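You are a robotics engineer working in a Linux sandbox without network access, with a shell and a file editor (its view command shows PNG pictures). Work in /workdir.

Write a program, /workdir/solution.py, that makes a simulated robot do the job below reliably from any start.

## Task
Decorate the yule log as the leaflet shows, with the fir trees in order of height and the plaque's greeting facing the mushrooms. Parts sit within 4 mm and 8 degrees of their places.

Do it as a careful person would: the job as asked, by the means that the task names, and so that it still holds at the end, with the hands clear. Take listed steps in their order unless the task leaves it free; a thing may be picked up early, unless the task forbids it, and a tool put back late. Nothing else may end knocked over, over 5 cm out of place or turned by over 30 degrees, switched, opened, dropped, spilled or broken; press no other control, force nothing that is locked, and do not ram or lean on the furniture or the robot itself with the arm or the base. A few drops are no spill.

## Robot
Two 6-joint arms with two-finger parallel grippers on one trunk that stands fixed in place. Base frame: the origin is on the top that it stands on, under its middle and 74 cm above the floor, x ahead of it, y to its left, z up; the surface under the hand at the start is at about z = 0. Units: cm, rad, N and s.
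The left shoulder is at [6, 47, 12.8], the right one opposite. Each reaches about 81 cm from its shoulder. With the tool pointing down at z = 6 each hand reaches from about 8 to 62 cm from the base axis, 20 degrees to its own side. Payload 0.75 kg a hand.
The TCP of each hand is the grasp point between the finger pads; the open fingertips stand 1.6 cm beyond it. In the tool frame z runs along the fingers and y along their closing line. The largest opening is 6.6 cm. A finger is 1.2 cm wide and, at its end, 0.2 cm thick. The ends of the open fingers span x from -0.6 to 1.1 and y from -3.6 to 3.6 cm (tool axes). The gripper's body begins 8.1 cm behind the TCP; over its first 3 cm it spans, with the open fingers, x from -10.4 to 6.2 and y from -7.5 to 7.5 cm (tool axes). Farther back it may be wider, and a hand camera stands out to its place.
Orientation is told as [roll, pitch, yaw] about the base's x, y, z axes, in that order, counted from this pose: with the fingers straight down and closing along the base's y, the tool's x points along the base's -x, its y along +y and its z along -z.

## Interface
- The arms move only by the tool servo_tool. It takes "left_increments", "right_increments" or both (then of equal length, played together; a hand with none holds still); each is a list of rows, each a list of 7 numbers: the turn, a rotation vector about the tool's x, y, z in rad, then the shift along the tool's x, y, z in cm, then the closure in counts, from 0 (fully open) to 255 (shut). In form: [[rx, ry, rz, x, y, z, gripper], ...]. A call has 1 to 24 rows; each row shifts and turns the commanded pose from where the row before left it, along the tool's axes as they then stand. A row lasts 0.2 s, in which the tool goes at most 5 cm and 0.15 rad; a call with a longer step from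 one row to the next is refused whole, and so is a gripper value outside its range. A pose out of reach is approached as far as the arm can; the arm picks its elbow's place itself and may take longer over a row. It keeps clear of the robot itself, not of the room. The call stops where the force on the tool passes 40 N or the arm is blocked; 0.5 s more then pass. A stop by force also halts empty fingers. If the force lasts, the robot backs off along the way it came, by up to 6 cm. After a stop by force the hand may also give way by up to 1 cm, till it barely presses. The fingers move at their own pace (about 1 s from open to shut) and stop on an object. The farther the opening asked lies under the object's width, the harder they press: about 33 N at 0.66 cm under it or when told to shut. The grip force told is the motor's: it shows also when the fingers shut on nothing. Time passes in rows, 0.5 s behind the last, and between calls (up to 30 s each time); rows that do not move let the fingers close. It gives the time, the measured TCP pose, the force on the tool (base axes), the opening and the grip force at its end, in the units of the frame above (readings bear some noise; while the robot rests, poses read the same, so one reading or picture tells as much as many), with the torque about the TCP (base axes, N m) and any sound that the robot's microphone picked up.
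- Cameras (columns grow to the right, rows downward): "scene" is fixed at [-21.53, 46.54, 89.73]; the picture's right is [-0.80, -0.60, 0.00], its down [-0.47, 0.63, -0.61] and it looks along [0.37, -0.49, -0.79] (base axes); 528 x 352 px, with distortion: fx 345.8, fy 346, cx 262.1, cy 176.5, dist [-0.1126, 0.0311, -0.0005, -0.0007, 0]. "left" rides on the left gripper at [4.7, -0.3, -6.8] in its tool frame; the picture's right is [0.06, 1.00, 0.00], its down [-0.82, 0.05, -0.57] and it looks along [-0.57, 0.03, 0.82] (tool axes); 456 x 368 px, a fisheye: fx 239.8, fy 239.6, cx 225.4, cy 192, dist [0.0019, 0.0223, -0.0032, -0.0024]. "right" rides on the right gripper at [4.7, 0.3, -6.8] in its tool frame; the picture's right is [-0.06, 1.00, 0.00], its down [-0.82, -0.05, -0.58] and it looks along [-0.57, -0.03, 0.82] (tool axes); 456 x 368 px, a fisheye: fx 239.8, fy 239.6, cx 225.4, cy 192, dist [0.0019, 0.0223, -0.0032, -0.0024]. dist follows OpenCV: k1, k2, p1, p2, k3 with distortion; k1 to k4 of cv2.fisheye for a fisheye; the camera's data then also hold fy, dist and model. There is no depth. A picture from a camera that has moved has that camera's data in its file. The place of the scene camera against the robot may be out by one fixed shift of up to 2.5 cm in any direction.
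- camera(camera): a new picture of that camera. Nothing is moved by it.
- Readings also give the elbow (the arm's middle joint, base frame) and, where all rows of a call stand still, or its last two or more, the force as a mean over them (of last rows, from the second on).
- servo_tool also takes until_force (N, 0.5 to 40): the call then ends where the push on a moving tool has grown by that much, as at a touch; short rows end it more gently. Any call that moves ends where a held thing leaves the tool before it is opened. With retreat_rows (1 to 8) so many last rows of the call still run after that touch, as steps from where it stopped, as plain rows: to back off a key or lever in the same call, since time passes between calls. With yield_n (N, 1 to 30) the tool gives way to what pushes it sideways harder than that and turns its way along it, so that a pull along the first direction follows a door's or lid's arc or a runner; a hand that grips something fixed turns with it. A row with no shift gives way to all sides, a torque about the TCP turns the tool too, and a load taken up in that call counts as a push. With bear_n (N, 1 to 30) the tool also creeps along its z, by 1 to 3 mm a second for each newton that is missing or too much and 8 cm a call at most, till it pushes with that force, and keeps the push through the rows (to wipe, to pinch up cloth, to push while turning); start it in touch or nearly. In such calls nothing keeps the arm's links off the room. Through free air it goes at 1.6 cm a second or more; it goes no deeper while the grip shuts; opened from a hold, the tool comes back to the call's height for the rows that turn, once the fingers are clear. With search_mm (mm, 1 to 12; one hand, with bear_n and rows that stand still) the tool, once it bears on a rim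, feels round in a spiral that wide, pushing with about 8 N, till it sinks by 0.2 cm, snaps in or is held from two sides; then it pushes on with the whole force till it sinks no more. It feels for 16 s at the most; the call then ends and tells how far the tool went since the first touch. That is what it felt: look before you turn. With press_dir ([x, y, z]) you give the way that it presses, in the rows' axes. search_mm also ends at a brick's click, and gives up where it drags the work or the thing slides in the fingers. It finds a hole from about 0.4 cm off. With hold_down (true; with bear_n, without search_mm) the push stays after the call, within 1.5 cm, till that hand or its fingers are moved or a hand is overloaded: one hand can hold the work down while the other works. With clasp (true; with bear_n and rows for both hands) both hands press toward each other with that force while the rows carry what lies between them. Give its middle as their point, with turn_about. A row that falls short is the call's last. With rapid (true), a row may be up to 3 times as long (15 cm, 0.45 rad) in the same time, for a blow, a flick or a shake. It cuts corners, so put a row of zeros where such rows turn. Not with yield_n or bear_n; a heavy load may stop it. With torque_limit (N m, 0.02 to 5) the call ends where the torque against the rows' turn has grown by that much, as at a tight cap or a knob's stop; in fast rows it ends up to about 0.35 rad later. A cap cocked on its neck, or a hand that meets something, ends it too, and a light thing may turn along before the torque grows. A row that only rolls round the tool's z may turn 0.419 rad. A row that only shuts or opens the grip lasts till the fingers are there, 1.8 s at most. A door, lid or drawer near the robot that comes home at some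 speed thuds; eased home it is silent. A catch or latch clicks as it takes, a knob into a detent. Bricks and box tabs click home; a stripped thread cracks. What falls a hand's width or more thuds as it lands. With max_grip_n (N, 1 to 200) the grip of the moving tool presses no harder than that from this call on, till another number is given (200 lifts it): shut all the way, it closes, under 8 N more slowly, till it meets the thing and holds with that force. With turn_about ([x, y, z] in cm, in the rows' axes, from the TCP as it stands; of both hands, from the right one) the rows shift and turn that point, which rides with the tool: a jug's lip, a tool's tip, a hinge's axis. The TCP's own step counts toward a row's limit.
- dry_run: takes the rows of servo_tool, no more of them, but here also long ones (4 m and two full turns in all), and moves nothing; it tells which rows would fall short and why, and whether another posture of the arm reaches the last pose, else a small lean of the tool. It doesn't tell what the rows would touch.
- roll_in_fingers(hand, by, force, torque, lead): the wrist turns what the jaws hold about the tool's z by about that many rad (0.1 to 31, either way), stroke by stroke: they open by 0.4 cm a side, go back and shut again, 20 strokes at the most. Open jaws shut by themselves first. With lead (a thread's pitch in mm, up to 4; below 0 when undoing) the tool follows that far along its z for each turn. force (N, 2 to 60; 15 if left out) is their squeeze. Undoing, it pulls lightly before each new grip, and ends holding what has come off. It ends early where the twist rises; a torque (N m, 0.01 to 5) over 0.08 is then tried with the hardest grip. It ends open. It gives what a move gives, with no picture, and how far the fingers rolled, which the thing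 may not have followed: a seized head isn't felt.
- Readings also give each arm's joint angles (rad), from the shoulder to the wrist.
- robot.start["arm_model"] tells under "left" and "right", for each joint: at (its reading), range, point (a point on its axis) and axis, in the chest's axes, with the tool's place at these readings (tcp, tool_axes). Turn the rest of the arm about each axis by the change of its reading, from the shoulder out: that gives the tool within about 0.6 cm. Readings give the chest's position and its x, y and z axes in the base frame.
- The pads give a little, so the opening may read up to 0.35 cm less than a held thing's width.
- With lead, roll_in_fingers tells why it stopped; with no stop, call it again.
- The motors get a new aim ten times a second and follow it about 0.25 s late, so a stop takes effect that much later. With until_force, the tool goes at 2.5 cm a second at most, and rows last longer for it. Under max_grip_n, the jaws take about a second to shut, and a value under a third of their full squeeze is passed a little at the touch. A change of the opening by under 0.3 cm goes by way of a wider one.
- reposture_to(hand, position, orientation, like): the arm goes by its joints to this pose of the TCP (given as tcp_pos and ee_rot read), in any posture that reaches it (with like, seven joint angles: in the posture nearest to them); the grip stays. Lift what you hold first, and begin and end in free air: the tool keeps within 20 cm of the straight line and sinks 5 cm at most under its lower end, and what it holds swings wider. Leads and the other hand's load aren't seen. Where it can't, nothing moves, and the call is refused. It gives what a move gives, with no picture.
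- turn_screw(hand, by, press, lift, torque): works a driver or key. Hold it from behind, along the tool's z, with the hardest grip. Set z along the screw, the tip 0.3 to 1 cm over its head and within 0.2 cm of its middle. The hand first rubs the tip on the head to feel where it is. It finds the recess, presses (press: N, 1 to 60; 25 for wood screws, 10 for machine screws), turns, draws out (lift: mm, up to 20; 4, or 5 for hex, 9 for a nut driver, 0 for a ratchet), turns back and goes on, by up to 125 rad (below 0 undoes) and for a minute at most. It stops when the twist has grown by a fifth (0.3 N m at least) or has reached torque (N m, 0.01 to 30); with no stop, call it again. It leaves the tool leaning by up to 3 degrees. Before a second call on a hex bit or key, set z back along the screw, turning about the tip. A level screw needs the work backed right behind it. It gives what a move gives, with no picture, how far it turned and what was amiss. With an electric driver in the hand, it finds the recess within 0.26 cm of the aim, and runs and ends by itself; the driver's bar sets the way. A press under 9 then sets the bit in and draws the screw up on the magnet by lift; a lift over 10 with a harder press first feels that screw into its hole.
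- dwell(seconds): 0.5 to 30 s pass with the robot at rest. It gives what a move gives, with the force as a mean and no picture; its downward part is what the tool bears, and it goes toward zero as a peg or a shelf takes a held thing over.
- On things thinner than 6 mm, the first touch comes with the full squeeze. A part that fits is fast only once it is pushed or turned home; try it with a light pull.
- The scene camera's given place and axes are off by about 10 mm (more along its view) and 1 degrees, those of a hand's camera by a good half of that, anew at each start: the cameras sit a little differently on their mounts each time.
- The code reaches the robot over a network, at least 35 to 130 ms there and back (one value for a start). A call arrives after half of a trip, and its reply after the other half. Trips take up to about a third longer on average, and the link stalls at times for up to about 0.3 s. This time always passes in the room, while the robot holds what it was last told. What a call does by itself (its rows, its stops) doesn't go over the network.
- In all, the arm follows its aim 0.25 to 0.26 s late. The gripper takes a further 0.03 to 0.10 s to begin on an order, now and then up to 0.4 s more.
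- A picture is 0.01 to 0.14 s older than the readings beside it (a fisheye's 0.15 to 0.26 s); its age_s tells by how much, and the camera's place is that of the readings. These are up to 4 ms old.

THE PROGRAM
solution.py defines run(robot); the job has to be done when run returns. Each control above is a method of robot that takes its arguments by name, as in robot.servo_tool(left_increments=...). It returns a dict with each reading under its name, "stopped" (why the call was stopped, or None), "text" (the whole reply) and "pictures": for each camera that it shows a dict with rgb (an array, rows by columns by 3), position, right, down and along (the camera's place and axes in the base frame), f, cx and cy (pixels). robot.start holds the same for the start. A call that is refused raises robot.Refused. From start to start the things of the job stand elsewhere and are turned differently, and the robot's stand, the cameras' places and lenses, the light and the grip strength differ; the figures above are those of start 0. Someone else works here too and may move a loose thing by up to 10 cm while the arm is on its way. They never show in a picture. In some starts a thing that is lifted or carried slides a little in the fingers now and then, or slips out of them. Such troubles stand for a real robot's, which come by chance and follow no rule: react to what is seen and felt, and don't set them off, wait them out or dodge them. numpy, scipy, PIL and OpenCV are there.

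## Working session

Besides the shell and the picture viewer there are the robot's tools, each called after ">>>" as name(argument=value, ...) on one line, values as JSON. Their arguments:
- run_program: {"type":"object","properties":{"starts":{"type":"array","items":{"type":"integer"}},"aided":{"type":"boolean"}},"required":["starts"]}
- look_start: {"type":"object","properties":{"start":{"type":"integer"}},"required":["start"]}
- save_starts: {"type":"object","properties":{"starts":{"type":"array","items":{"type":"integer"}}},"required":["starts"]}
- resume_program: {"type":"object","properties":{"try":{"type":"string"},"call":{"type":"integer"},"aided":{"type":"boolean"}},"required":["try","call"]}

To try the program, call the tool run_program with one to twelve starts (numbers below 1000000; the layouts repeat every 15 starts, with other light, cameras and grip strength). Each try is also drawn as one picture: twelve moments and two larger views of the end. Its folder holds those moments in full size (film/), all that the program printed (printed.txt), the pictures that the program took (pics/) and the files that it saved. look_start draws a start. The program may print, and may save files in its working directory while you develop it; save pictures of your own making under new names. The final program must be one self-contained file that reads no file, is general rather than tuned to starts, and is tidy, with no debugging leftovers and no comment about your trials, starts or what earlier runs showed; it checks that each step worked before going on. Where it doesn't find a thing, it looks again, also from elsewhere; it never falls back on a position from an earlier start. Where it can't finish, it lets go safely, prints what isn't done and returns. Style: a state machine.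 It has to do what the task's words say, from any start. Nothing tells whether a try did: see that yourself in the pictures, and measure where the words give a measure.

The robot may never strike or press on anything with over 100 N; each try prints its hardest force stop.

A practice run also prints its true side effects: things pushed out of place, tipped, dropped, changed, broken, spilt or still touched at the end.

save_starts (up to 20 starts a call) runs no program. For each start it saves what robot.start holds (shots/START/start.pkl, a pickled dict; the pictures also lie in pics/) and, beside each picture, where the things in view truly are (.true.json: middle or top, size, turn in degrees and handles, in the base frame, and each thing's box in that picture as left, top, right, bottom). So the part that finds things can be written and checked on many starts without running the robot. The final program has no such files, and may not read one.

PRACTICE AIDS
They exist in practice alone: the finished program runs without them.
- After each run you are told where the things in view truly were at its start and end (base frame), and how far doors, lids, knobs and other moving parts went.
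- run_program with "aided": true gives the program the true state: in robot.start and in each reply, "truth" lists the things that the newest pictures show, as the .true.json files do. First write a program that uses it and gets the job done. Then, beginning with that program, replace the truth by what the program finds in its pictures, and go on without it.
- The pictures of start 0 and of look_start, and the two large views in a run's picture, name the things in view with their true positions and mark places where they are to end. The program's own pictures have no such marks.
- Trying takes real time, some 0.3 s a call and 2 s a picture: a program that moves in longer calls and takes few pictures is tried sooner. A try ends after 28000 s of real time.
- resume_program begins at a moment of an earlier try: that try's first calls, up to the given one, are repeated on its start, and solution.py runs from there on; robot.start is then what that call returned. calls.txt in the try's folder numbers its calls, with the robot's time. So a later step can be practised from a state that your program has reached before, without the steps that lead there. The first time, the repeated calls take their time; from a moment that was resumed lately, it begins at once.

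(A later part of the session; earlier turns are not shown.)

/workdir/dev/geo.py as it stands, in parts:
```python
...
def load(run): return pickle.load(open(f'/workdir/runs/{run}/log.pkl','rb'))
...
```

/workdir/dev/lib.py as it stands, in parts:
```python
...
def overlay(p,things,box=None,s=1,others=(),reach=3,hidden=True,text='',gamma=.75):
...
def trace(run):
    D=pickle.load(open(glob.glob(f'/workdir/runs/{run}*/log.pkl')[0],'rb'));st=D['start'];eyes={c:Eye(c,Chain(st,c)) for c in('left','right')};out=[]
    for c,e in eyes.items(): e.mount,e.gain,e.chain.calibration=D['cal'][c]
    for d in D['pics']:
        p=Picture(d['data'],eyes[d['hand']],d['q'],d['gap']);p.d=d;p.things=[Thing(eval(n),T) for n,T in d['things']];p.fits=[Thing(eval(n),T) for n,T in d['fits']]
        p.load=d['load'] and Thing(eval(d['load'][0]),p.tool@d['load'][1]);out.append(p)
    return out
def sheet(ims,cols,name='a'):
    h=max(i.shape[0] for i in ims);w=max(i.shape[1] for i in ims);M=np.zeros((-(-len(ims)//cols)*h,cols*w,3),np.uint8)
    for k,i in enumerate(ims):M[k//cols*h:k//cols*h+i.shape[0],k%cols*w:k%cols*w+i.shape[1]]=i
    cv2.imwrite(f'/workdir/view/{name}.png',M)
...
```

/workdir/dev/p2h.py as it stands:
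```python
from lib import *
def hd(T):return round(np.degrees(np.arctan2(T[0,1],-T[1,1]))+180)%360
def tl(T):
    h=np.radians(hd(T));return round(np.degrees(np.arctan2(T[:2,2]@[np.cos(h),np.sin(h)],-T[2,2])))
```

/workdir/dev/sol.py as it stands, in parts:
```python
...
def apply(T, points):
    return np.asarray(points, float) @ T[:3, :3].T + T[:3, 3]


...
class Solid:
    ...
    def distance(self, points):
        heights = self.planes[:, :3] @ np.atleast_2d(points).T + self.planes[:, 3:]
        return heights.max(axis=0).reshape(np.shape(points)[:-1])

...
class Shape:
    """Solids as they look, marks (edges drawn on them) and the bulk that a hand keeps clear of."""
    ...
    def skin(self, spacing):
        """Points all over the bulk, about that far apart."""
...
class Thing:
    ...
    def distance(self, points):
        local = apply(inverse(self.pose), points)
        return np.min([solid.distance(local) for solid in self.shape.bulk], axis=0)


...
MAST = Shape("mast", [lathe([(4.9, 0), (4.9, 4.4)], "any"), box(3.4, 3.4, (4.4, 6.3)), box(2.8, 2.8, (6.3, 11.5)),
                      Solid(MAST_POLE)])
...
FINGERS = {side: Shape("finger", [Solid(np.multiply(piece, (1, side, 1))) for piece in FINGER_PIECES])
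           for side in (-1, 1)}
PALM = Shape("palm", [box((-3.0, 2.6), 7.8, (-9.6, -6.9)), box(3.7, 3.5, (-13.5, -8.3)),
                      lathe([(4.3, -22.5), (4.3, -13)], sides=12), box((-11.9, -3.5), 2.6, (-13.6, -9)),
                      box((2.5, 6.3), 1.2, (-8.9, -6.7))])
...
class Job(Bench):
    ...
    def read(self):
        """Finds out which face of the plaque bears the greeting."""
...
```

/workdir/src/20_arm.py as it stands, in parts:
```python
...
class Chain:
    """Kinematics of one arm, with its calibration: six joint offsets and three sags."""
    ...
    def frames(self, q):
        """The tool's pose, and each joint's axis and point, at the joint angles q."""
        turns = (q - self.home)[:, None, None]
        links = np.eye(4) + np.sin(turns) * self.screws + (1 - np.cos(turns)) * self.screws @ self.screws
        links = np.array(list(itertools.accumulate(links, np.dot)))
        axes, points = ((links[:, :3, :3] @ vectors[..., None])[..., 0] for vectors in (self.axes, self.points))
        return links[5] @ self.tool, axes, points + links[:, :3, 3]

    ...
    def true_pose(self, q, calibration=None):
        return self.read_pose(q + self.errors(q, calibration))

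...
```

```bash
cd /workdir && for s in 52 53 60 56 57 58; do echo == $s; grep -B4 "TROUBLE fetch" runs/020_start$s/trace.txt | grep "pic\|fit" | cut -c1-150; done; cd dev; cat > v3.py <<'E'
from lib import *
from p2h import hd,tl
D=pickle.load(open('/workdir/runs/020_start55/log.pkl','rb'));c=Chain(D['start'],'left');c.calibration=D['cal']['left'][2];print(np.degrees(c.calibration))
m=[m for m in D['moves'] if m[7]=='fetch'][-1];q=m[3];T,_,j=c.frames(q);print(q,T[:3,3],hd(T),tl(T),j[2],j[4],c.true_pose(q)[:3,3])
parts={n:Shape('x',[s]).skin(.6) for n,s in zip(('bar','body','wrist','d405','stalk'),PALM.solids)};f=FINGERS[1].skin(.4)+(0,2.12,0);parts['fing']=np.vstack([f,f*(1,-1,1)])
for n,L in parts.items(): P=apply(T,L);d=Thing(MAST).distance(P);print(n,d.min().round(2),P[d.argmin()])
ims=[]
for s in(52,53,60):
    P=trace(f'020_start{s}');tr=open(f'/workdir/runs/020_start{s}/trace.txt').read().split('\n');i=next(i for i,l in enumerate(tr) if 'TROUBLE fetch small' in l)
    n=int(next(l for l in tr[i::-1] if l.startswith('  pic')).split()[1]);p=P[n];ims.append(overlay(p,p.fits[-1:],(p.fits[-1].middle,100,90),2.2,others=p.things,text=str(n)))
sheet(ims,3)
E
python v3.py
```

```text
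== 52
  pic 59 right tcp [ 17.65 -25.11   6.39] gap 4.97 believed [ 17.58 -24.77   3.76] truth tree [18.6, -24.8, 3.9] yaw 104.0 tilt 0
    fit tree 34/69 mm [ 2.53 -0.39 -1.62] deg [ 0.01  0.01 -0.04]
  pic 122 left tcp [20.06 32.1  13.41] gap 2.79 believed [16.97 32.23  4.6 ] truth rack [17.4, 31.7, 0.9] yaw -93.0 tilt 0
    fit plate 12/84 mm [2.7  0.   0.53] deg [-0.    0.02  0.05]
== 53
  pic 47 right tcp [ 24.21 -22.96   6.62] gap 4.99 believed [ 23.75 -22.75   3.97] truth tree [23.6, -23.2, 3.9] yaw 81.0 tilt 0
    fit tree 39/73 mm [ 1.54  0.31 -1.3 ] deg [-0.02  0.01  0.06]
== 60
  pic 47 right tcp [ 27.88 -29.04   6.65] gap 5.07 believed [ 27.56 -28.75   4.01] truth tree [27.7, -28.8, 3.9] yaw 81.0 tilt 0
    fit tree 47/91 mm [ 1.87  0.17 -1.68] deg [-0.03 -0.01  0.04]
== 56
  pic 73 left tcp [ 2.73 31.82  7.04] gap 4.21 believed [ 2.63 32.    1.64] truth stem [10.6, 29.9, 1.7] yaw 81.0 tilt 0
    fit stem 0/42 mm [0. 0. 0.] deg [0. 0. 0.]
== 57
  pic 60 left tcp [ 0.36 19.2   6.74] gap 4.26 believed [ 0.6  19.46  1.64] truth stem [-0.4, 13.7, 1.7] yaw 115.0 tilt 0
    fit stem 0/34 mm [0. 0. 0.] deg [0. 0. 0.]
== 58
  pic 90 right tcp [  1.72 -20.81   6.42] gap 5.59 believed [  1.63 -20.84   0.9 ] truth cap [0.9, -16.0, 0.9] yaw 111.0 tilt 0
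    fit cap 0/55 mm [0. 0. 0.] deg [0. 0. 0.]
[-1.67 -1.43  0.89  3.74  0.86  0.03  0.31 -0.09  0.05]
[ 1.85  0.15  2.15 -0.62  0.59  1.19] [1.36 7.54 3.7 ] 296 27 [ 3.12 36.89 41.54] [-3.04 15.43 21.51] [2.27 8.41 3.76]
bar 2.39 [-5.19  5.19 10.86]
body 3.51 [-2.25  6.31 12.66]
wrist 5.92 [-2.06  8.72 16.91]
d405 1.59 [ 0.81  1.71 16.56]
stalk 6.97 [-2.13 11.7   8.51]
fing 0.76 [-1.44  5.45  4.53]
```

View /workdir/view/a.png

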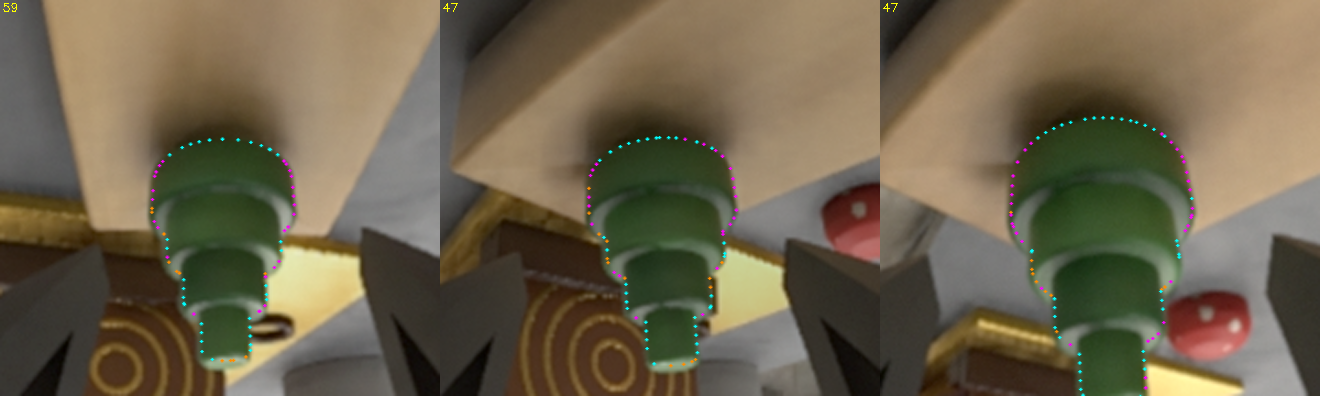

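```bash
cd /workdir; wc -l src/*; cat build.sh; ls dev runs
```

```text
   86 src/10_geometry.py
  213 src/15_shapes.py
  232 src/20_arm.py
   31 src/28_colour.py
  271 src/30_vision.py
  194 src/35_finding.py
  189 src/40_planning.py
  100 src/45_hands.py
  214 src/50_bench.py
  293 src/60_job.py
 1823 total
#!/bin/sh
# build.sh [extra files]: concatenates src/*.py (and extras) into solution.py and dev/sol.py
cd /workdir; cat src/*.py > dev/sol.py; cat src/*.py "$@" > solution.py
dev:
F.pkl
G_013_start5.pkl
G_014_start22.pkl
O.pkl
V.pkl
V2.pkl
all.pkl
an1.py
an2.py
an3.py
b1.py
b2.py
b3.py
b4.py
b5.py
ba.py
ba2.py
base0.py
cal.pkl
col.pkl
ed.py
exp4.py
exp5.py
exp6.py
exp7.py
exp8.py
exp9.py
f1.py
f2.py
f3.py
f4.py
fing.py
g1.py
geo.py
h1.py
h2.py
h3.py
h4.py
h5.py
h6.py
h7.py
h8.py
held.pkl
ho.pkl
kin.py
lib.py
m1.py
m2.py
m3.py
m4.py
m5.py
m6.py
m7.py
m8.py
mast.pkl
mkheld.py
p1.py
p10.py
p11.py
p12.py
p13.py
p2.py
p2h.py
p3.py
p4.py
p5.py
p6.py
p7.py
p8.py
p9.py
reg.py
s1.py
s2.py
s3.py
s4.py
s5.py
s6.py
self.pkl
self2.pkl
show.py
skip.py
sl.py
sol.py
t1.py
t10.py
t11.py
t12.py
t2.py
t20.py
t21.py
t22.py
t23.py
t3.py
t4.py
t5.py
t6.py
t7.py
t8.py
t9.py
trace.py
v1.py
v2.py
v3.py
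views.py
wire.py

runs:
002_start3
003_start0
004_start7
005_start5
005_start7
006_start7
007_start0
007_start1
007_start10
007_start11
007_start2
007_start3
007_start4
007_start5
007_start6
007_start7
007_start8
007_start9
008_start7
009_start7
010_start7
011_start7
012_start5
012_start7
013_start5
013_start7
014_start22
014_start7
015_start0
015_start22
016_start30
016_start31
016_start32
016_start33
016_start34
016_start35
016_start37
016_start38
016_start40
016_start41
016_start42
016_start43
017_start0
017_start1
018_start0
018_start1
019_start21
019_start24
019_start27
019_start29
019_start44
019_start45
019_start46
019_start47
019_start48
019_start49
019_start50
019_start7
020_start51
020_start52
020_start53
020_start54
020_start55
020_start56
020_start57
020_start58
020_start59
020_start60
020_start61
020_start62
```

```bash
cd /workdir; cat src/10_geometry.py src/15_shapes.py src/20_arm.py
```

```text
"""Decorates the yule log: end plates, fir trees, plaque, mushroom stems, mushroom caps.

Lengths are in cm and angles in rad unless a name says degrees. A pose is a 4 x 4 matrix.
"""
import contextlib
import itertools

import cv2
import numpy as np
from scipy.optimize import least_squares
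from scipy.sparse.csgraph import dijkstra
from scipy.spatial import ConvexHull
from scipy.spatial.transform import Rotation


class Trouble(Exception):
    """A step did not work; the state machine decides what follows."""


# ---------------------------------------------------------------- poses

TOOL_DOWN = np.diag([-1.0, 1.0, -1.0, 1.0])
UP = np.array([0.0, 0.0, 1.0])


def pose(shift=(0, 0, 0), turn=(0, 0, 0)):
    T = np.eye(4)
    T[:3, :3] = cv2.Rodrigues(np.array(turn, float))[0]
    T[:3, 3] = shift
    return T


def flat_pose(x, y, yaw=0.0, z=0.0):
    return pose((x, y, z), (0, 0, yaw))


def from_twist(v):
    return pose(v[:3], v[3:6])


def to_twist(T):
    return np.r_[T[:3, 3], Rotation.from_matrix(T[:3, :3]).as_rotvec()]


def inverse(T):
    out = np.eye(4)
    out[:3, :3] = T[:3, :3].T
    out[:3, 3] = -T[:3, :3].T @ T[:3, 3]
    return out


def apply(T, points):
    return np.asarray(points, float) @ T[:3, :3].T + T[:3, 3]


def shifted(T, by):
    out = T.copy()
    out[:3, 3] += by
    return out


def yaw_of(T):
    return np.arctan2(T[1, 0], T[0, 0])


def lean_of(T):
    return np.arccos(np.clip(T[2, 2], -1, 1))


def wrap(angle):
    return (angle + np.pi) % (2 * np.pi) - np.pi


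def unit(v):
    v = np.asarray(v, float)
    return v / (np.linalg.norm(v, axis=-1, keepdims=True) + 1e-12)


def variances(deviations):
    return np.diag(np.square(deviations))


def tool_pose(point, heading_deg, tilt_deg=0.0):
    """Fingers down and leaning by tilt towards the heading, the way that the camera looks."""
    heading, tilt = np.radians([heading_deg, tilt_deg])
    return pose(point, (0, 0, heading)) @ pose(turn=(0, -tilt, 0)) @ TOOL_DOWN


# ---------------------------------------------------------------- shapes

class Solid:
    """A convex piece of a thing. Its colour names the layer of a picture in which its outline shows."""

    def __init__(self, corners, colour=None):
        self.corners, self.colour = np.array(corners, float), colour
        hull = ConvexHull(self.corners)
        self.planes = np.unique(hull.equations.round(5), axis=0)
        self.middle = (self.corners.min(axis=0) + self.corners.max(axis=0)) / 2
        self.radius = np.linalg.norm(self.corners - self.middle, axis=1).max()
        edges = [(*np.delete(hull.simplices[face], k), face, other)
                 for face, row in enumerate(hull.neighbors) for k, other in enumerate(row)
                 if face < other and hull.equations[face, :3] @ hull.equations[other, :3] < 0.99999]
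        edges = np.array(edges)
        self.ends, self.sides = edges[:, :2], hull.equations[edges[:, 2:]]
        self.triangles = self.corners[hull.simplices]

    def distance(self, points):
        heights = self.planes[:, :3] @ np.atleast_2d(points).T + self.planes[:, 3:]
        return heights.max(axis=0).reshape(np.shape(points)[:-1])

    def depth(self, eye, rays):
        """How far along each unit ray the solid is met; infinite where it is missed."""
        out = np.full(len(rays), np.inf)
        near = np.linalg.norm(np.cross(rays, self.middle - eye), axis=1) < self.radius
        if near.any():
            slope = rays[near] @ self.planes[:, :3].T + 1e-12
            reach = -(self.planes[:, :3] @ eye + self.planes[:, 3]) / slope
            enter = np.where(slope < 0, reach, 0).max(axis=1)
            leave = np.where(slope > 0, reach, np.inf).min(axis=1)
            out[near] = np.where(enter < leave, enter, np.inf)
        return out

    def outline(self, eye, spacing):
        """Points on the outline seen from the eye, that angle apart, with tangents and outward directions."""
        facing = self.sides[..., :3] @ eye + self.sides[..., 3] > 0
        chosen = np.flatnonzero(facing[:, 0] != facing[:, 1])
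        a, b = self.corners[self.ends[chosen, 0]], self.corners[self.ends[chosen, 1]]
        spans = np.linalg.norm(unit(a - eye) - unit(b - eye), axis=1) + 1e-9
        marks = np.arange(spacing / 2, spans.sum(), spacing)
        k = np.searchsorted(np.cumsum(spans), marks)
        share = ((np.cumsum(spans)[k] - marks) / spans[k])[:, None]
        weight = share * np.linalg.norm(a[k] - eye, axis=1, keepdims=True)
        share = weight / (weight + (1 - share) * np.linalg.norm(b[k] - eye, axis=1, keepdims=True))
        points = a[k] + share * (b[k] - a[k])
        return points, unit(b[k] - a[k]), points - self.middle


def box(x, y, z, colour=None):
    """Each of x, y and z is a (low, high) pair, or a half width."""
    return Solid(list(itertools.product(*[v if np.ndim(v) else (-v, v) for v in (x, y, z)])), colour)


def lathe(profile, colour=None, at=(0, 0), sides=32):
    """A round solid from (radius, height) pairs."""
    turn = np.arange(sides) * 2 * np.pi / sides
    return Solid([(at[0] + r * np.cos(a), at[1] + r * np.sin(a), z) for r, z in profile for a in turn], colour)


def line_marks(a, b, count, outward, colour):
    a, b = np.array(a, float), np.array(b, float)
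    return [(a + (b - a) * (k + 0.5) / count, unit(b - a), outward, colour) for k in range(count)]


def circle_marks(centre, radius, count, sign, colour):
    turn = np.arange(count) * 2 * np.pi / count
    ways = np.c_[np.cos(turn), np.sin(turn), 0 * turn]
    return [(centre + radius * way, np.cross(UP, way), sign * way, colour) for way in ways]


class Shape:
    """Solids as they look, marks (edges drawn on them) and the bulk that a hand keeps clear of."""

    def __init__(self, kind, solids, marks=(), bulk=None):
        self.kind, self.solids = kind, solids
        self.marks = [np.array(column) for column in zip(*marks)]
        self.bulk = solids if bulk is None else bulk
        corners = np.vstack([solid.corners for solid in solids])
        self.height = corners[:, 2].max()
        self.radius = np.abs(corners[:, 0]).max()
        self.colour = solids[0].colour
        self.centre = (corners.min(axis=0) + corners.max(axis=0)) / 2
        self.extent = np.linalg.norm(corners - self.centre, axis=1).max()

    def skin(self, spacing):
        """Points all over the bulk, about that far apart."""
        points = [solid.corners for solid in self.bulk]
        for triangle in np.concatenate([solid.triangles for solid in self.bulk]):
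            count = int(2 * np.linalg.norm(np.ptp(triangle, axis=0)) / spacing) + 1
            shares = [(i, j, count - i - j) for i in range(count + 1) for j in range(count + 1 - i)]
            points.append(np.array(shares) @ triangle / count)
        points = np.vstack(points)
        return points[np.unique(np.round(points / spacing), axis=0, return_index=True)[1]]


class Thing:
    def __init__(self, shape, at=None):
        self.shape, self.pose = shape, np.eye(4) if at is None else at

    @property
    def middle(self):
        return apply(self.pose, [0, 0, self.shape.height / 2])

    def distance(self, points):
        local = apply(inverse(self.pose), points)
        return np.min([solid.distance(local) for solid in self.shape.bulk], axis=0)


# The log's frame lies under the middle of its board, with the mushrooms' rings towards -x.
BOARD_TOP, LOG_TOP, LOG_X, LOG_END = 0.8, 7.6, 2.58, 12.52
HOLES_Y, SLOT_Y, GROOVE_Y = (9.33, 4.21, -0.31), -7.24, 12.87
RINGS, RING_TOP = ((-5.03, 8.515), (-5.335, 2.5), (-5.035, -8.52)), 1.36


def log_shape():
    bend = np.linspace(0, np.pi / 2, 9)
    section = [(side * (1.18 + 2.82 * np.cos(a)), LOG_TOP - 2.82 + 2.82 * np.sin(a)) for side in (-1, 1) for a in bend]
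    section += [(-4.0, BOARD_TOP), (4.0, BOARD_TOP)]
    solids = [Solid([(x * (8 - bevel), y * (16 - bevel), z) for x in (-1, 1) for y in (-1, 1)
                     for bevel, z in ((0.1, 0), (0, 0.1), (0, 0.7), (0.1, BOARD_TOP))], "gold"),
              Solid([(LOG_X + x, y, z) for x, z in section for y in (-LOG_END, LOG_END)], "not gold")]
    marks = []
    for side in (-1, 1):
        solids.append(box((LOG_X - 4.69, LOG_X + 4.69), sorted((side * 13.21, side * 13.9)), (BOARD_TOP, 2.04), "not gold"))
        solids += [box(sorted((LOG_X + way * 4.1, LOG_X + way * 4.69)), sorted((side * 12.17, side * 13.21)),
                       (BOARD_TOP, 2.04), "not gold") for way in (-1, 1)]
        for x, way in ((0.685, side), (0.364, -side)):
            marks += line_marks((LOG_X + side * x, SLOT_Y - 3, LOG_TOP), (LOG_X + side * x, SLOT_Y + 3, LOG_TOP),
                                10, (way, 0, 0), "white")
        marks += [mark for way in (-1, 1) for mark in 2 * line_marks(
            (LOG_X + way * 0.4, SLOT_Y + side * 3.19, LOG_TOP), (LOG_X + way * 0.66, SLOT_Y + side * 3.19, LOG_TOP),
            1, (0, side, 0), "white")]
    for y in HOLES_Y:
        marks += circle_marks((LOG_X, y, LOG_TOP), 0.835, 20, 1, "white")
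        marks += circle_marks((LOG_X, y, LOG_TOP), 0.455, 10, -1, "white")
    bulk = solids + [lathe([(1.55, BOARD_TOP), (1.55, RING_TOP)], at=at, sides=12) for at in RINGS]
    for (x, y), begin in itertools.product(RINGS, np.arange(16) * np.pi / 8):
        solids.append(Solid([(x + r * np.cos(begin + k * np.pi / 16), y + r * np.sin(begin + k * np.pi / 16), z)
                             for r, k in ((1.145, 0), (1.145, 2), (1.547, 0), (1.547, 1), (1.547, 2))
                             for z in (BOARD_TOP, RING_TOP)], "not gold"))
    return Shape("log", solids, marks, bulk)


def flat_shape(kind, half, half_thickness, height, colour):
    """A hand sees it edge on, so its corners are marked: they tell how it lies between the fingers."""
    marks = [mark for side in (-1, 1) for z, way, layer in ((0, -1, colour), (height, 1, "any"))
             for mark in line_marks((side * half, -half_thickness / 2, z), (side * half, half_thickness / 2, z),
                                    12, (side, 0, way), layer)]
    return Shape(kind, [box(half, half_thickness, (0, height), colour)], marks)


def tree_shape(tiers):
    radii, levels = 0.435 + 0.327 * np.arange(tiers)[::-1], PEG + 0.93 * np.arange(tiers + 1)
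    solids = [lathe([(r - 0.11, low), (r - 0.03, low + 0.03), (r, low + 0.11), (r, high - 0.11), (r - 0.03, high - 0.03),
                     (r - 0.11, high)], "green") for r, low, high in zip(radii, levels, levels[1:])]
    solids.append(lathe([(0.15, 0), (0.33, 0.35), (0.33, PEG)], "peg", sides=16))
    return Shape("tree", solids, bulk=[lathe([(radii[0], PEG), (radii[0], levels[1]), (0.44, levels[-1])], sides=12),
                                       solids[-1]])


PEG = 2.73
LOG = log_shape()
PLATE = flat_shape("plate", 4.0, 0.3, 8.0, "brown")
PLAQUE = flat_shape("plaque", 3.05, 0.25, 4.2, "ivory")
TREES = [tree_shape(tiers) for tiers in (6, 5, 4)]
STEM = Shape("stem", [lathe([(0.93, 0), (1.04, 0.15), (1.04, 1.63), (0.51, 2.54)], "cream"),
                      lathe([(0.51, 2.54), (0.51, 3.13), (0.42, 3.28)], "cream", sides=16)])
CAP = Shape("cap", [lathe([(1.67, 0), (1.7, 0.1), (1.7, 0.88), (1.44, 1.41), (0.8, 1.8)], "red")])
RACK_PITCH, RACK_FLOOR, BLOCK_PITCH = 5.5, 0.6, 6.6
RACK = Shape("rack", [box(4.5, 8.0, (0, RACK_FLOOR), "pale")]
             + [box(4.0, (k * RACK_PITCH - 0.85, k * RACK_PITCH + 0.85), (RACK_FLOOR, 1.8), "pale") for k in (-1, 0, 1)])
BLOCK = Shape("block", [box(3.0, 9.5, (0, 3.0), "wood")])
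LEAFLET = Shape("leaflet", [Solid([(x + back, y, z) for x, z in ((0, 0), (7.7, 29)) for back in (0, 0.5) for y in (-21, 21)]),
                            box((0, 13.6), 21, (0, 0.4))],
                line_marks((0, -20.5, 0), (0, 20.5, 0), 40, (-1, 0, 0), "pale")
                + [mark for side in (-1, 1) for a, b in (((0.1, 0.4), (2.15, 8)), ((0.5, 0.2), (13, 0.2)))
                   for mark in line_marks((a[0], 21 * side, a[1]), (b[0], 21 * side, b[1]), 14, (0, side, 0), "pale")])
MAST_POLE = apply(pose((0.7, 0, 6), (0, np.radians(-17), 0)), lathe([(2.0, 0), (2.0, 60)], sides=12).corners)
MAST = Shape("mast", [lathe([(4.9, 0), (4.9, 4.4)], "any"), box(3.4, 3.4, (4.4, 6.3)), box(2.8, 2.8, (6.3, 11.5)),
                      Solid(MAST_POLE)])
ARM_BASE = Shape("arm base", [lathe([(r, 0), (r, top)], sides=16) for r, top in ((11.0, 2), (7.0, 17))])
WALL = Shape("wall", [box((43.8, 50), 70, (0, 70))])

# A finger in the tool's frame, y counted outward from its pad: the wedge, then the root.
FINGER_TIP = np.array([0.32, 0.0, 1.6])
FINGER_WAIST = [(1.8, 0.3, -3), (1.8, 2.35, -3), (-2.0, 0.4, -3), (-2.0, 2.5, -3)]
FINGER_PIECES = [FINGER_WAIST + list(itertools.product((-0.18, 0.82), (0, 0.2), (1.62,))),
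                 FINGER_WAIST + [(2.7, 0.5, -4), (2.7, 2.9, -4), (-3.0, 0.6, -4.5), (-3.0, 2.9, -4.5),
                                 (2.2, 0.5, -6.3), (2.2, 3, -6.3), (-2.6, 0.6, -7), (-2.6, 3, -7)]]
FINGERS = {side: Shape("finger", [Solid(np.multiply(piece, (1, side, 1))) for piece in FINGER_PIECES])
           for side in (-1, 1)}
PALM = Shape("palm", [box((-3.0, 2.6), 7.8, (-9.6, -6.9)), box(3.7, 3.5, (-13.5, -8.3)),
                      lathe([(4.3, -22.5), (4.3, -13)], sides=12), box((-11.9, -3.5), 2.6, (-13.6, -9)),
                      box((2.5, 6.3), 1.2, (-8.9, -6.7))])


def fingers_of(tool, gap):
    return [Thing(shape, tool @ pose((0, side * gap / 2, 0))) for side, shape in FINGERS.items()]


def finger_edges(gap):
    """The sharp edges of the open fingers, by which a camera's place on the hand is found."""
    marks = []
    for side in (-1, 1):
        def at(x, y, z):
            return x, side * (gap / 2 + y), z
        marks += line_marks(at(0.833, 0.237, 1.414), at(1.430, 1.569, -1.591), 16, (1, side, 0), "dark")
        marks += line_marks(at(-0.280, 0.017, 1.295), at(-2.388, 0.605, -4.512), 24, (0, -side, 0), "dark")
        marks += line_marks(at(0.666, 0.013, 1.605), at(-0.034, 0.013, 1.601), 6, (0, -side, 0), "dark")
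    return Shape("finger edges", [box(0.01, 0.01, 0.01)], marks)


# ---------------------------------------------------------------- the arms

JOINTS, BENDS = [0, 1, 3, 4, 5, 6], [1, 2, 4]
FULL_GAP = 6.6
ROW_SHIFT, ROW_TURN, ROWS_PER_CALL = 4.0, 0.13, 24
JOINT_STEP = 0.6e-3


class Chain:
    """Kinematics of one arm, with its calibration: six joint offsets and three sags."""

    def __init__(self, start, name):
        model = start["arm_model"][name]
        chest = np.array(start["chest position"])
        self.home = np.array(model["at"])[JOINTS]
        self.limits = np.array(model["range"])[JOINTS]
        self.points = np.array(model["point"])[JOINTS] + chest
        self.axes = unit(np.array(model["axis"])[JOINTS])
        self.tool = pose(chest + model["tcp"], Rotation.from_matrix(np.transpose(model["tool_axes"])).as_rotvec())
        self.side, self.calibration = np.sign(self.points[0, 1]), np.zeros(9)
        self.screws = np.zeros((6, 4, 4))
        self.screws[:, :3, :3] = np.cross(np.eye(3), self.axes[:, None])
        self.screws[:, :3, 3] = np.cross(self.points, self.axes)

    def frames(self, q):
        """The tool's pose, and each joint's axis and point, at the joint angles q."""
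        turns = (q - self.home)[:, None, None]
        links = np.eye(4) + np.sin(turns) * self.screws + (1 - np.cos(turns)) * self.screws @ self.screws
        links = np.array(list(itertools.accumulate(links, np.dot)))
        axes, points = ((links[:, :3, :3] @ vectors[..., None])[..., 0] for vectors in (self.axes, self.points))
        return links[5] @ self.tool, axes, points + links[:, :3, 3]

    def read_pose(self, q):
        return self.frames(q)[0]

    def burdens(self, q):
        """The moments, in kg m, of the arm's weight about the shoulder, the elbow and the wrist."""
        T, axes, points = self.frames(q)
        masses = ((0.8, points[2]), (0.6, points[4]), (1.0, T[:3, 3] - 12 * T[:3, 2]))
        levers = np.array([sum(mass * (at - points[joint]) for mass, at in masses[k:]) for k, joint in enumerate(BENDS)])
        return (axes[BENDS, 0] * levers[:, 1] - axes[BENDS, 1] * levers[:, 0]) / 100

    def errors(self, q, calibration=None):
        """How far the joints truly stand from their readings q."""
        calibration = self.calibration if calibration is None else calibration
        out = calibration[:6].copy()
        out[BENDS] -= calibration[6:] * self.burdens(q)
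        return out

    def true_pose(self, q, calibration=None):
        return self.read_pose(q + self.errors(q, calibration))

    def solve(self, goal, q):
        """Joint angles near q that read as the goal, or None."""
        q = np.array(q, float)
        weight = np.array([1, 1, 1, 20, 20, 20.0])
        for _ in range(40):
            T, axes, points = self.frames(q)
            miss = weight * np.r_[goal[:3, 3] - T[:3, 3], cv2.Rodrigues(goal[:3, :3] @ T[:3, :3].T)[0].ravel()]
            if np.abs(miss).max() < 1e-3:
                return q
            J = np.hstack([np.cross(axes, T[:3, 3] - points), axes]).T * weight[:, None]
            step = np.linalg.solve(J.T @ J + 0.05 * np.eye(6), J.T @ miss)
            q += step * min(1.0, 0.4 / np.abs(step).max())
        return None

    def solve_true(self, goal, q):
        """Joint readings near q at which the tool truly is at the goal, or None."""
        true = self.solve(goal, q)
        return None if true is None else true - self.errors(true - self.calibration[:6])

    def posture(self, goal):
        """Joint readings for the goal with the elbow up and the wrist bent down, or None."""
        wrist = goal[:3, 3] - 20 * goal[:3, 2] - self.points[1]
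        if np.linalg.norm(wrist) > 61:
            return None
        home = self.points[4] - self.points[1]
        waist = self.home[0] + self.axes[0, 2] * wrap(np.arctan2(wrist[1], wrist[0]) - np.arctan2(home[1], home[0]))
        q = np.array([waist, 0.0, 1.7, 0.0, 1.3, 0.0])
        T, axes, _ = self.frames(q)
        q[5] = np.arctan2(np.cross(T[:3, 1], goal[:3, 1]) @ axes[5], T[:3, 1] @ goal[:3, 1])
        q = self.solve_true(goal, q)
        if q is None:
            return None
        q[5] = wrap(q[5])
        return q if self.allows(q) and q[4] > 0.3 else None

    def viewpoint(self, x, y, z, heading, tilt):
        """A pose given for the left arm, mirrored for the right one."""
        return tool_pose((x, y * self.side, z), heading * self.side, tilt)

    def allows(self, q, margin=0.06):
        return bool(np.all(q > self.limits[:, 0] + margin) and np.all(q < self.limits[:, 1] - margin) and q[2] > 0.38)


class Friction:
    """By how much each joint's aim must lead it: a bias, and a lag in the way that it moves. A Kalman filter."""

    LAG = np.array([1.8, 16.5, 6.0, 2.3, 4.0, 2.0]) * 1e-3
    SPREAD = np.array([(4, 6, 4, 4, 4, 4), (0.5, 3, 1.5, 0.7, 1, 0.7)]).T * 1e-3
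    DRIFT = np.array([(1.5, 1.5, 1.5, 4, 3, 3), (0, 0.3, 0, 0, 0, 0)]).T * 1e-3
    NOISE = 2.5e-3

    def __init__(self, chain):
        self.chain = chain
        self.state = np.c_[np.zeros(6), self.LAG]
        self.doubt = np.square(self.SPREAD)[:, None] * np.eye(2)

    def aim(self, q, way):
        """The aim that brings the joints to q, each moving in its way (1 or -1), or lets them rest there (0)."""
        aim = q + self.state[:, 0] + way * self.state[:, 1]
        aim[1] += (0.026 - 0.009 * way[1]) * (self.chain.burdens(q)[0] + 0.7)
        return aim

    def learn(self, way, shortfall, travel):
        self.doubt += travel * np.square(self.DRIFT)[:, None] * np.eye(2)
        surprise = np.clip(shortfall, -self.LAG - 8e-3, self.LAG + 8e-3)
        for joint in np.flatnonzero(way):
            shows = np.array([1, way[joint]])
            gain = self.doubt[joint] @ shows / (shows @ self.doubt[joint] @ shows + self.NOISE ** 2)
            self.state[joint] += gain * surprise[joint]
            self.doubt[joint] -= np.outer(gain, shows @ self.doubt[joint])


class Arm:
    """Moves one arm to true poses, making up for the friction and softness of its joints."""

    def __init__(self, robot, name):
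        self.robot, self.name = robot, name
        self.chain = Chain(robot.start, name)
        self.friction = Friction(self.chain)
        self.q = self.chain.home.copy()
        self.take(robot.start)
        self.aim = self.q.copy()
        self.closure = 0

    def take(self, reply):
        read = pose(reply[self.name + "_tcp_pos"], Rotation.from_euler("xyz", reply[self.name + "_ee_rot"]).as_rotvec())
        angles = np.array(reply[self.name + "_joint angles"])[JOINTS]
        q = self.chain.solve(read @ TOOL_DOWN, angles)
        self.q = angles if q is None else q
        self.gap = reply[self.name + "_finger_gap"]

    @property
    def pose(self):
        return self.chain.true_pose(self.q)

    def line(self, goal, end=None, start=None, step=ROW_SHIFT):
        """Joint readings along a straight line to the goal; end is its posture where that is far off."""
        q = self.q if start is None else start
        end = self.chain.solve_true(goal, q) if end is None else end
        if end is None or not self.chain.allows(end, 0.02):
            return None
        first, origin = q, self.chain.true_pose(q)[:3, 3]
        count = int(np.ceil(max(np.linalg.norm(goal[:3, 3] - origin) / step, np.abs(end - q).max() / 0.2, 1)))
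        path = []
        for share in np.arange(1, count) / count:
            T = self.chain.true_pose(first + share * (end - first))
            T[:3, 3] = origin + share * (goal[:3, 3] - origin)
            q = self.chain.solve_true(T, first + share * (end - first))
            if q is None or not self.chain.allows(q, 0.02):
                return None
            path.append(q)
        return path + [end]

    def rows(self, aims):
        """Rows of servo_tool that lead from the present aim through the given ones."""
        rows, last = [], self.aim
        for aim in aims:
            for pieces in range(1, 40):
                poses = [self.chain.read_pose(last + (aim - last) * k / pieces) for k in range(pieces + 1)]
                steps = np.array([to_twist(inverse(a) @ b) for a, b in zip(poses, poses[1:])])
                if (np.linalg.norm(steps[:, :3], axis=1).max() < 4.9
                        and np.linalg.norm(steps[:, 3:], axis=1).max() < ROW_TURN):
                    break
            rows += [[*map(float, s[3:]), *map(float, s[:3]), self.closure] for s in steps]
            last = aim
        return rows

    def send(self, aims, **options):
        rows = self.rows(aims)
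        for k in range(0, len(rows), ROWS_PER_CALL):
            reply = self.robot.servo_tool(**{self.name + "_increments": rows[k:k + ROWS_PER_CALL]}, **options)
            self.take(reply)
            if reply["stopped"] or "out of reach" in reply["text"]:
                self.aim, self.friction = self.q.copy(), Friction(self.chain)
                raise Trouble(f"the {self.name} arm was stopped: {reply['stopped'] or 'out of reach'}")
        self.aim = aims[-1]

    def follow(self, path, free=True):
        """Goes through the joint readings of a path. In free air the joints' friction is learnt from it.

        The aims first take up the friction, and let go of it at the end, so that the arm does not creep on.
        """
        ways, way, last, start = [], np.zeros(6), self.q, self.q
        for q in path:
            moves = np.abs(q - last) > JOINT_STEP
            way, last = np.where(moves, np.sign(q - last), way), np.where(moves, q, last)
            ways.append(way)
        aims = [self.friction.aim(q, way) for q, way in zip(path, ways)]
        self.send([self.friction.aim(start, 0.7 * ways[0]), *aims, *3 * aims[-1:], self.friction.aim(path[-1], 0 * way)])
        if not free:
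            return
        if np.linalg.norm(self.chain.read_pose(path[-1])[:3, 3] - self.chain.read_pose(self.q)[:3, 3]) > 2.2:
            raise Trouble(f"the {self.name} arm fell short")
        self.friction.learn(way, path[-1] - self.q, np.abs(self.q - start).max())

    def go(self, goal, step=ROW_SHIFT, free=True):
        path = self.line(goal, step=step)
        if path is None:
            raise Trouble(f"the {self.name} arm cannot reach its goal")
        self.follow(path, free)

    def draw_off(self, by):
        """Shifts the tool by that much, or by as much of it as the arm reaches."""
        for share in (1.0, 0.6, 0.3):
            if path := self.line(shifted(self.pose, share * by), step=0.8):
                return self.follow(path)

    def settle(self, goal, within=0.12, tries=4):
        """Goes to the goal and corrects until the readings are that near to it."""
        for _ in range(tries):
            miss = to_twist(inverse(goal) @ self.pose)
            if np.linalg.norm(miss[:3]) < within and np.linalg.norm(miss[3:]) < 0.012 + within / 20:
                return
            self.go(goal, step=2.0)

    def set_gap(self, gap, **options):
        self.closure = int(round(255 * np.clip(1 - gap / FULL_GAP, 0, 1)))
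        self.send([self.aim], **options)
```

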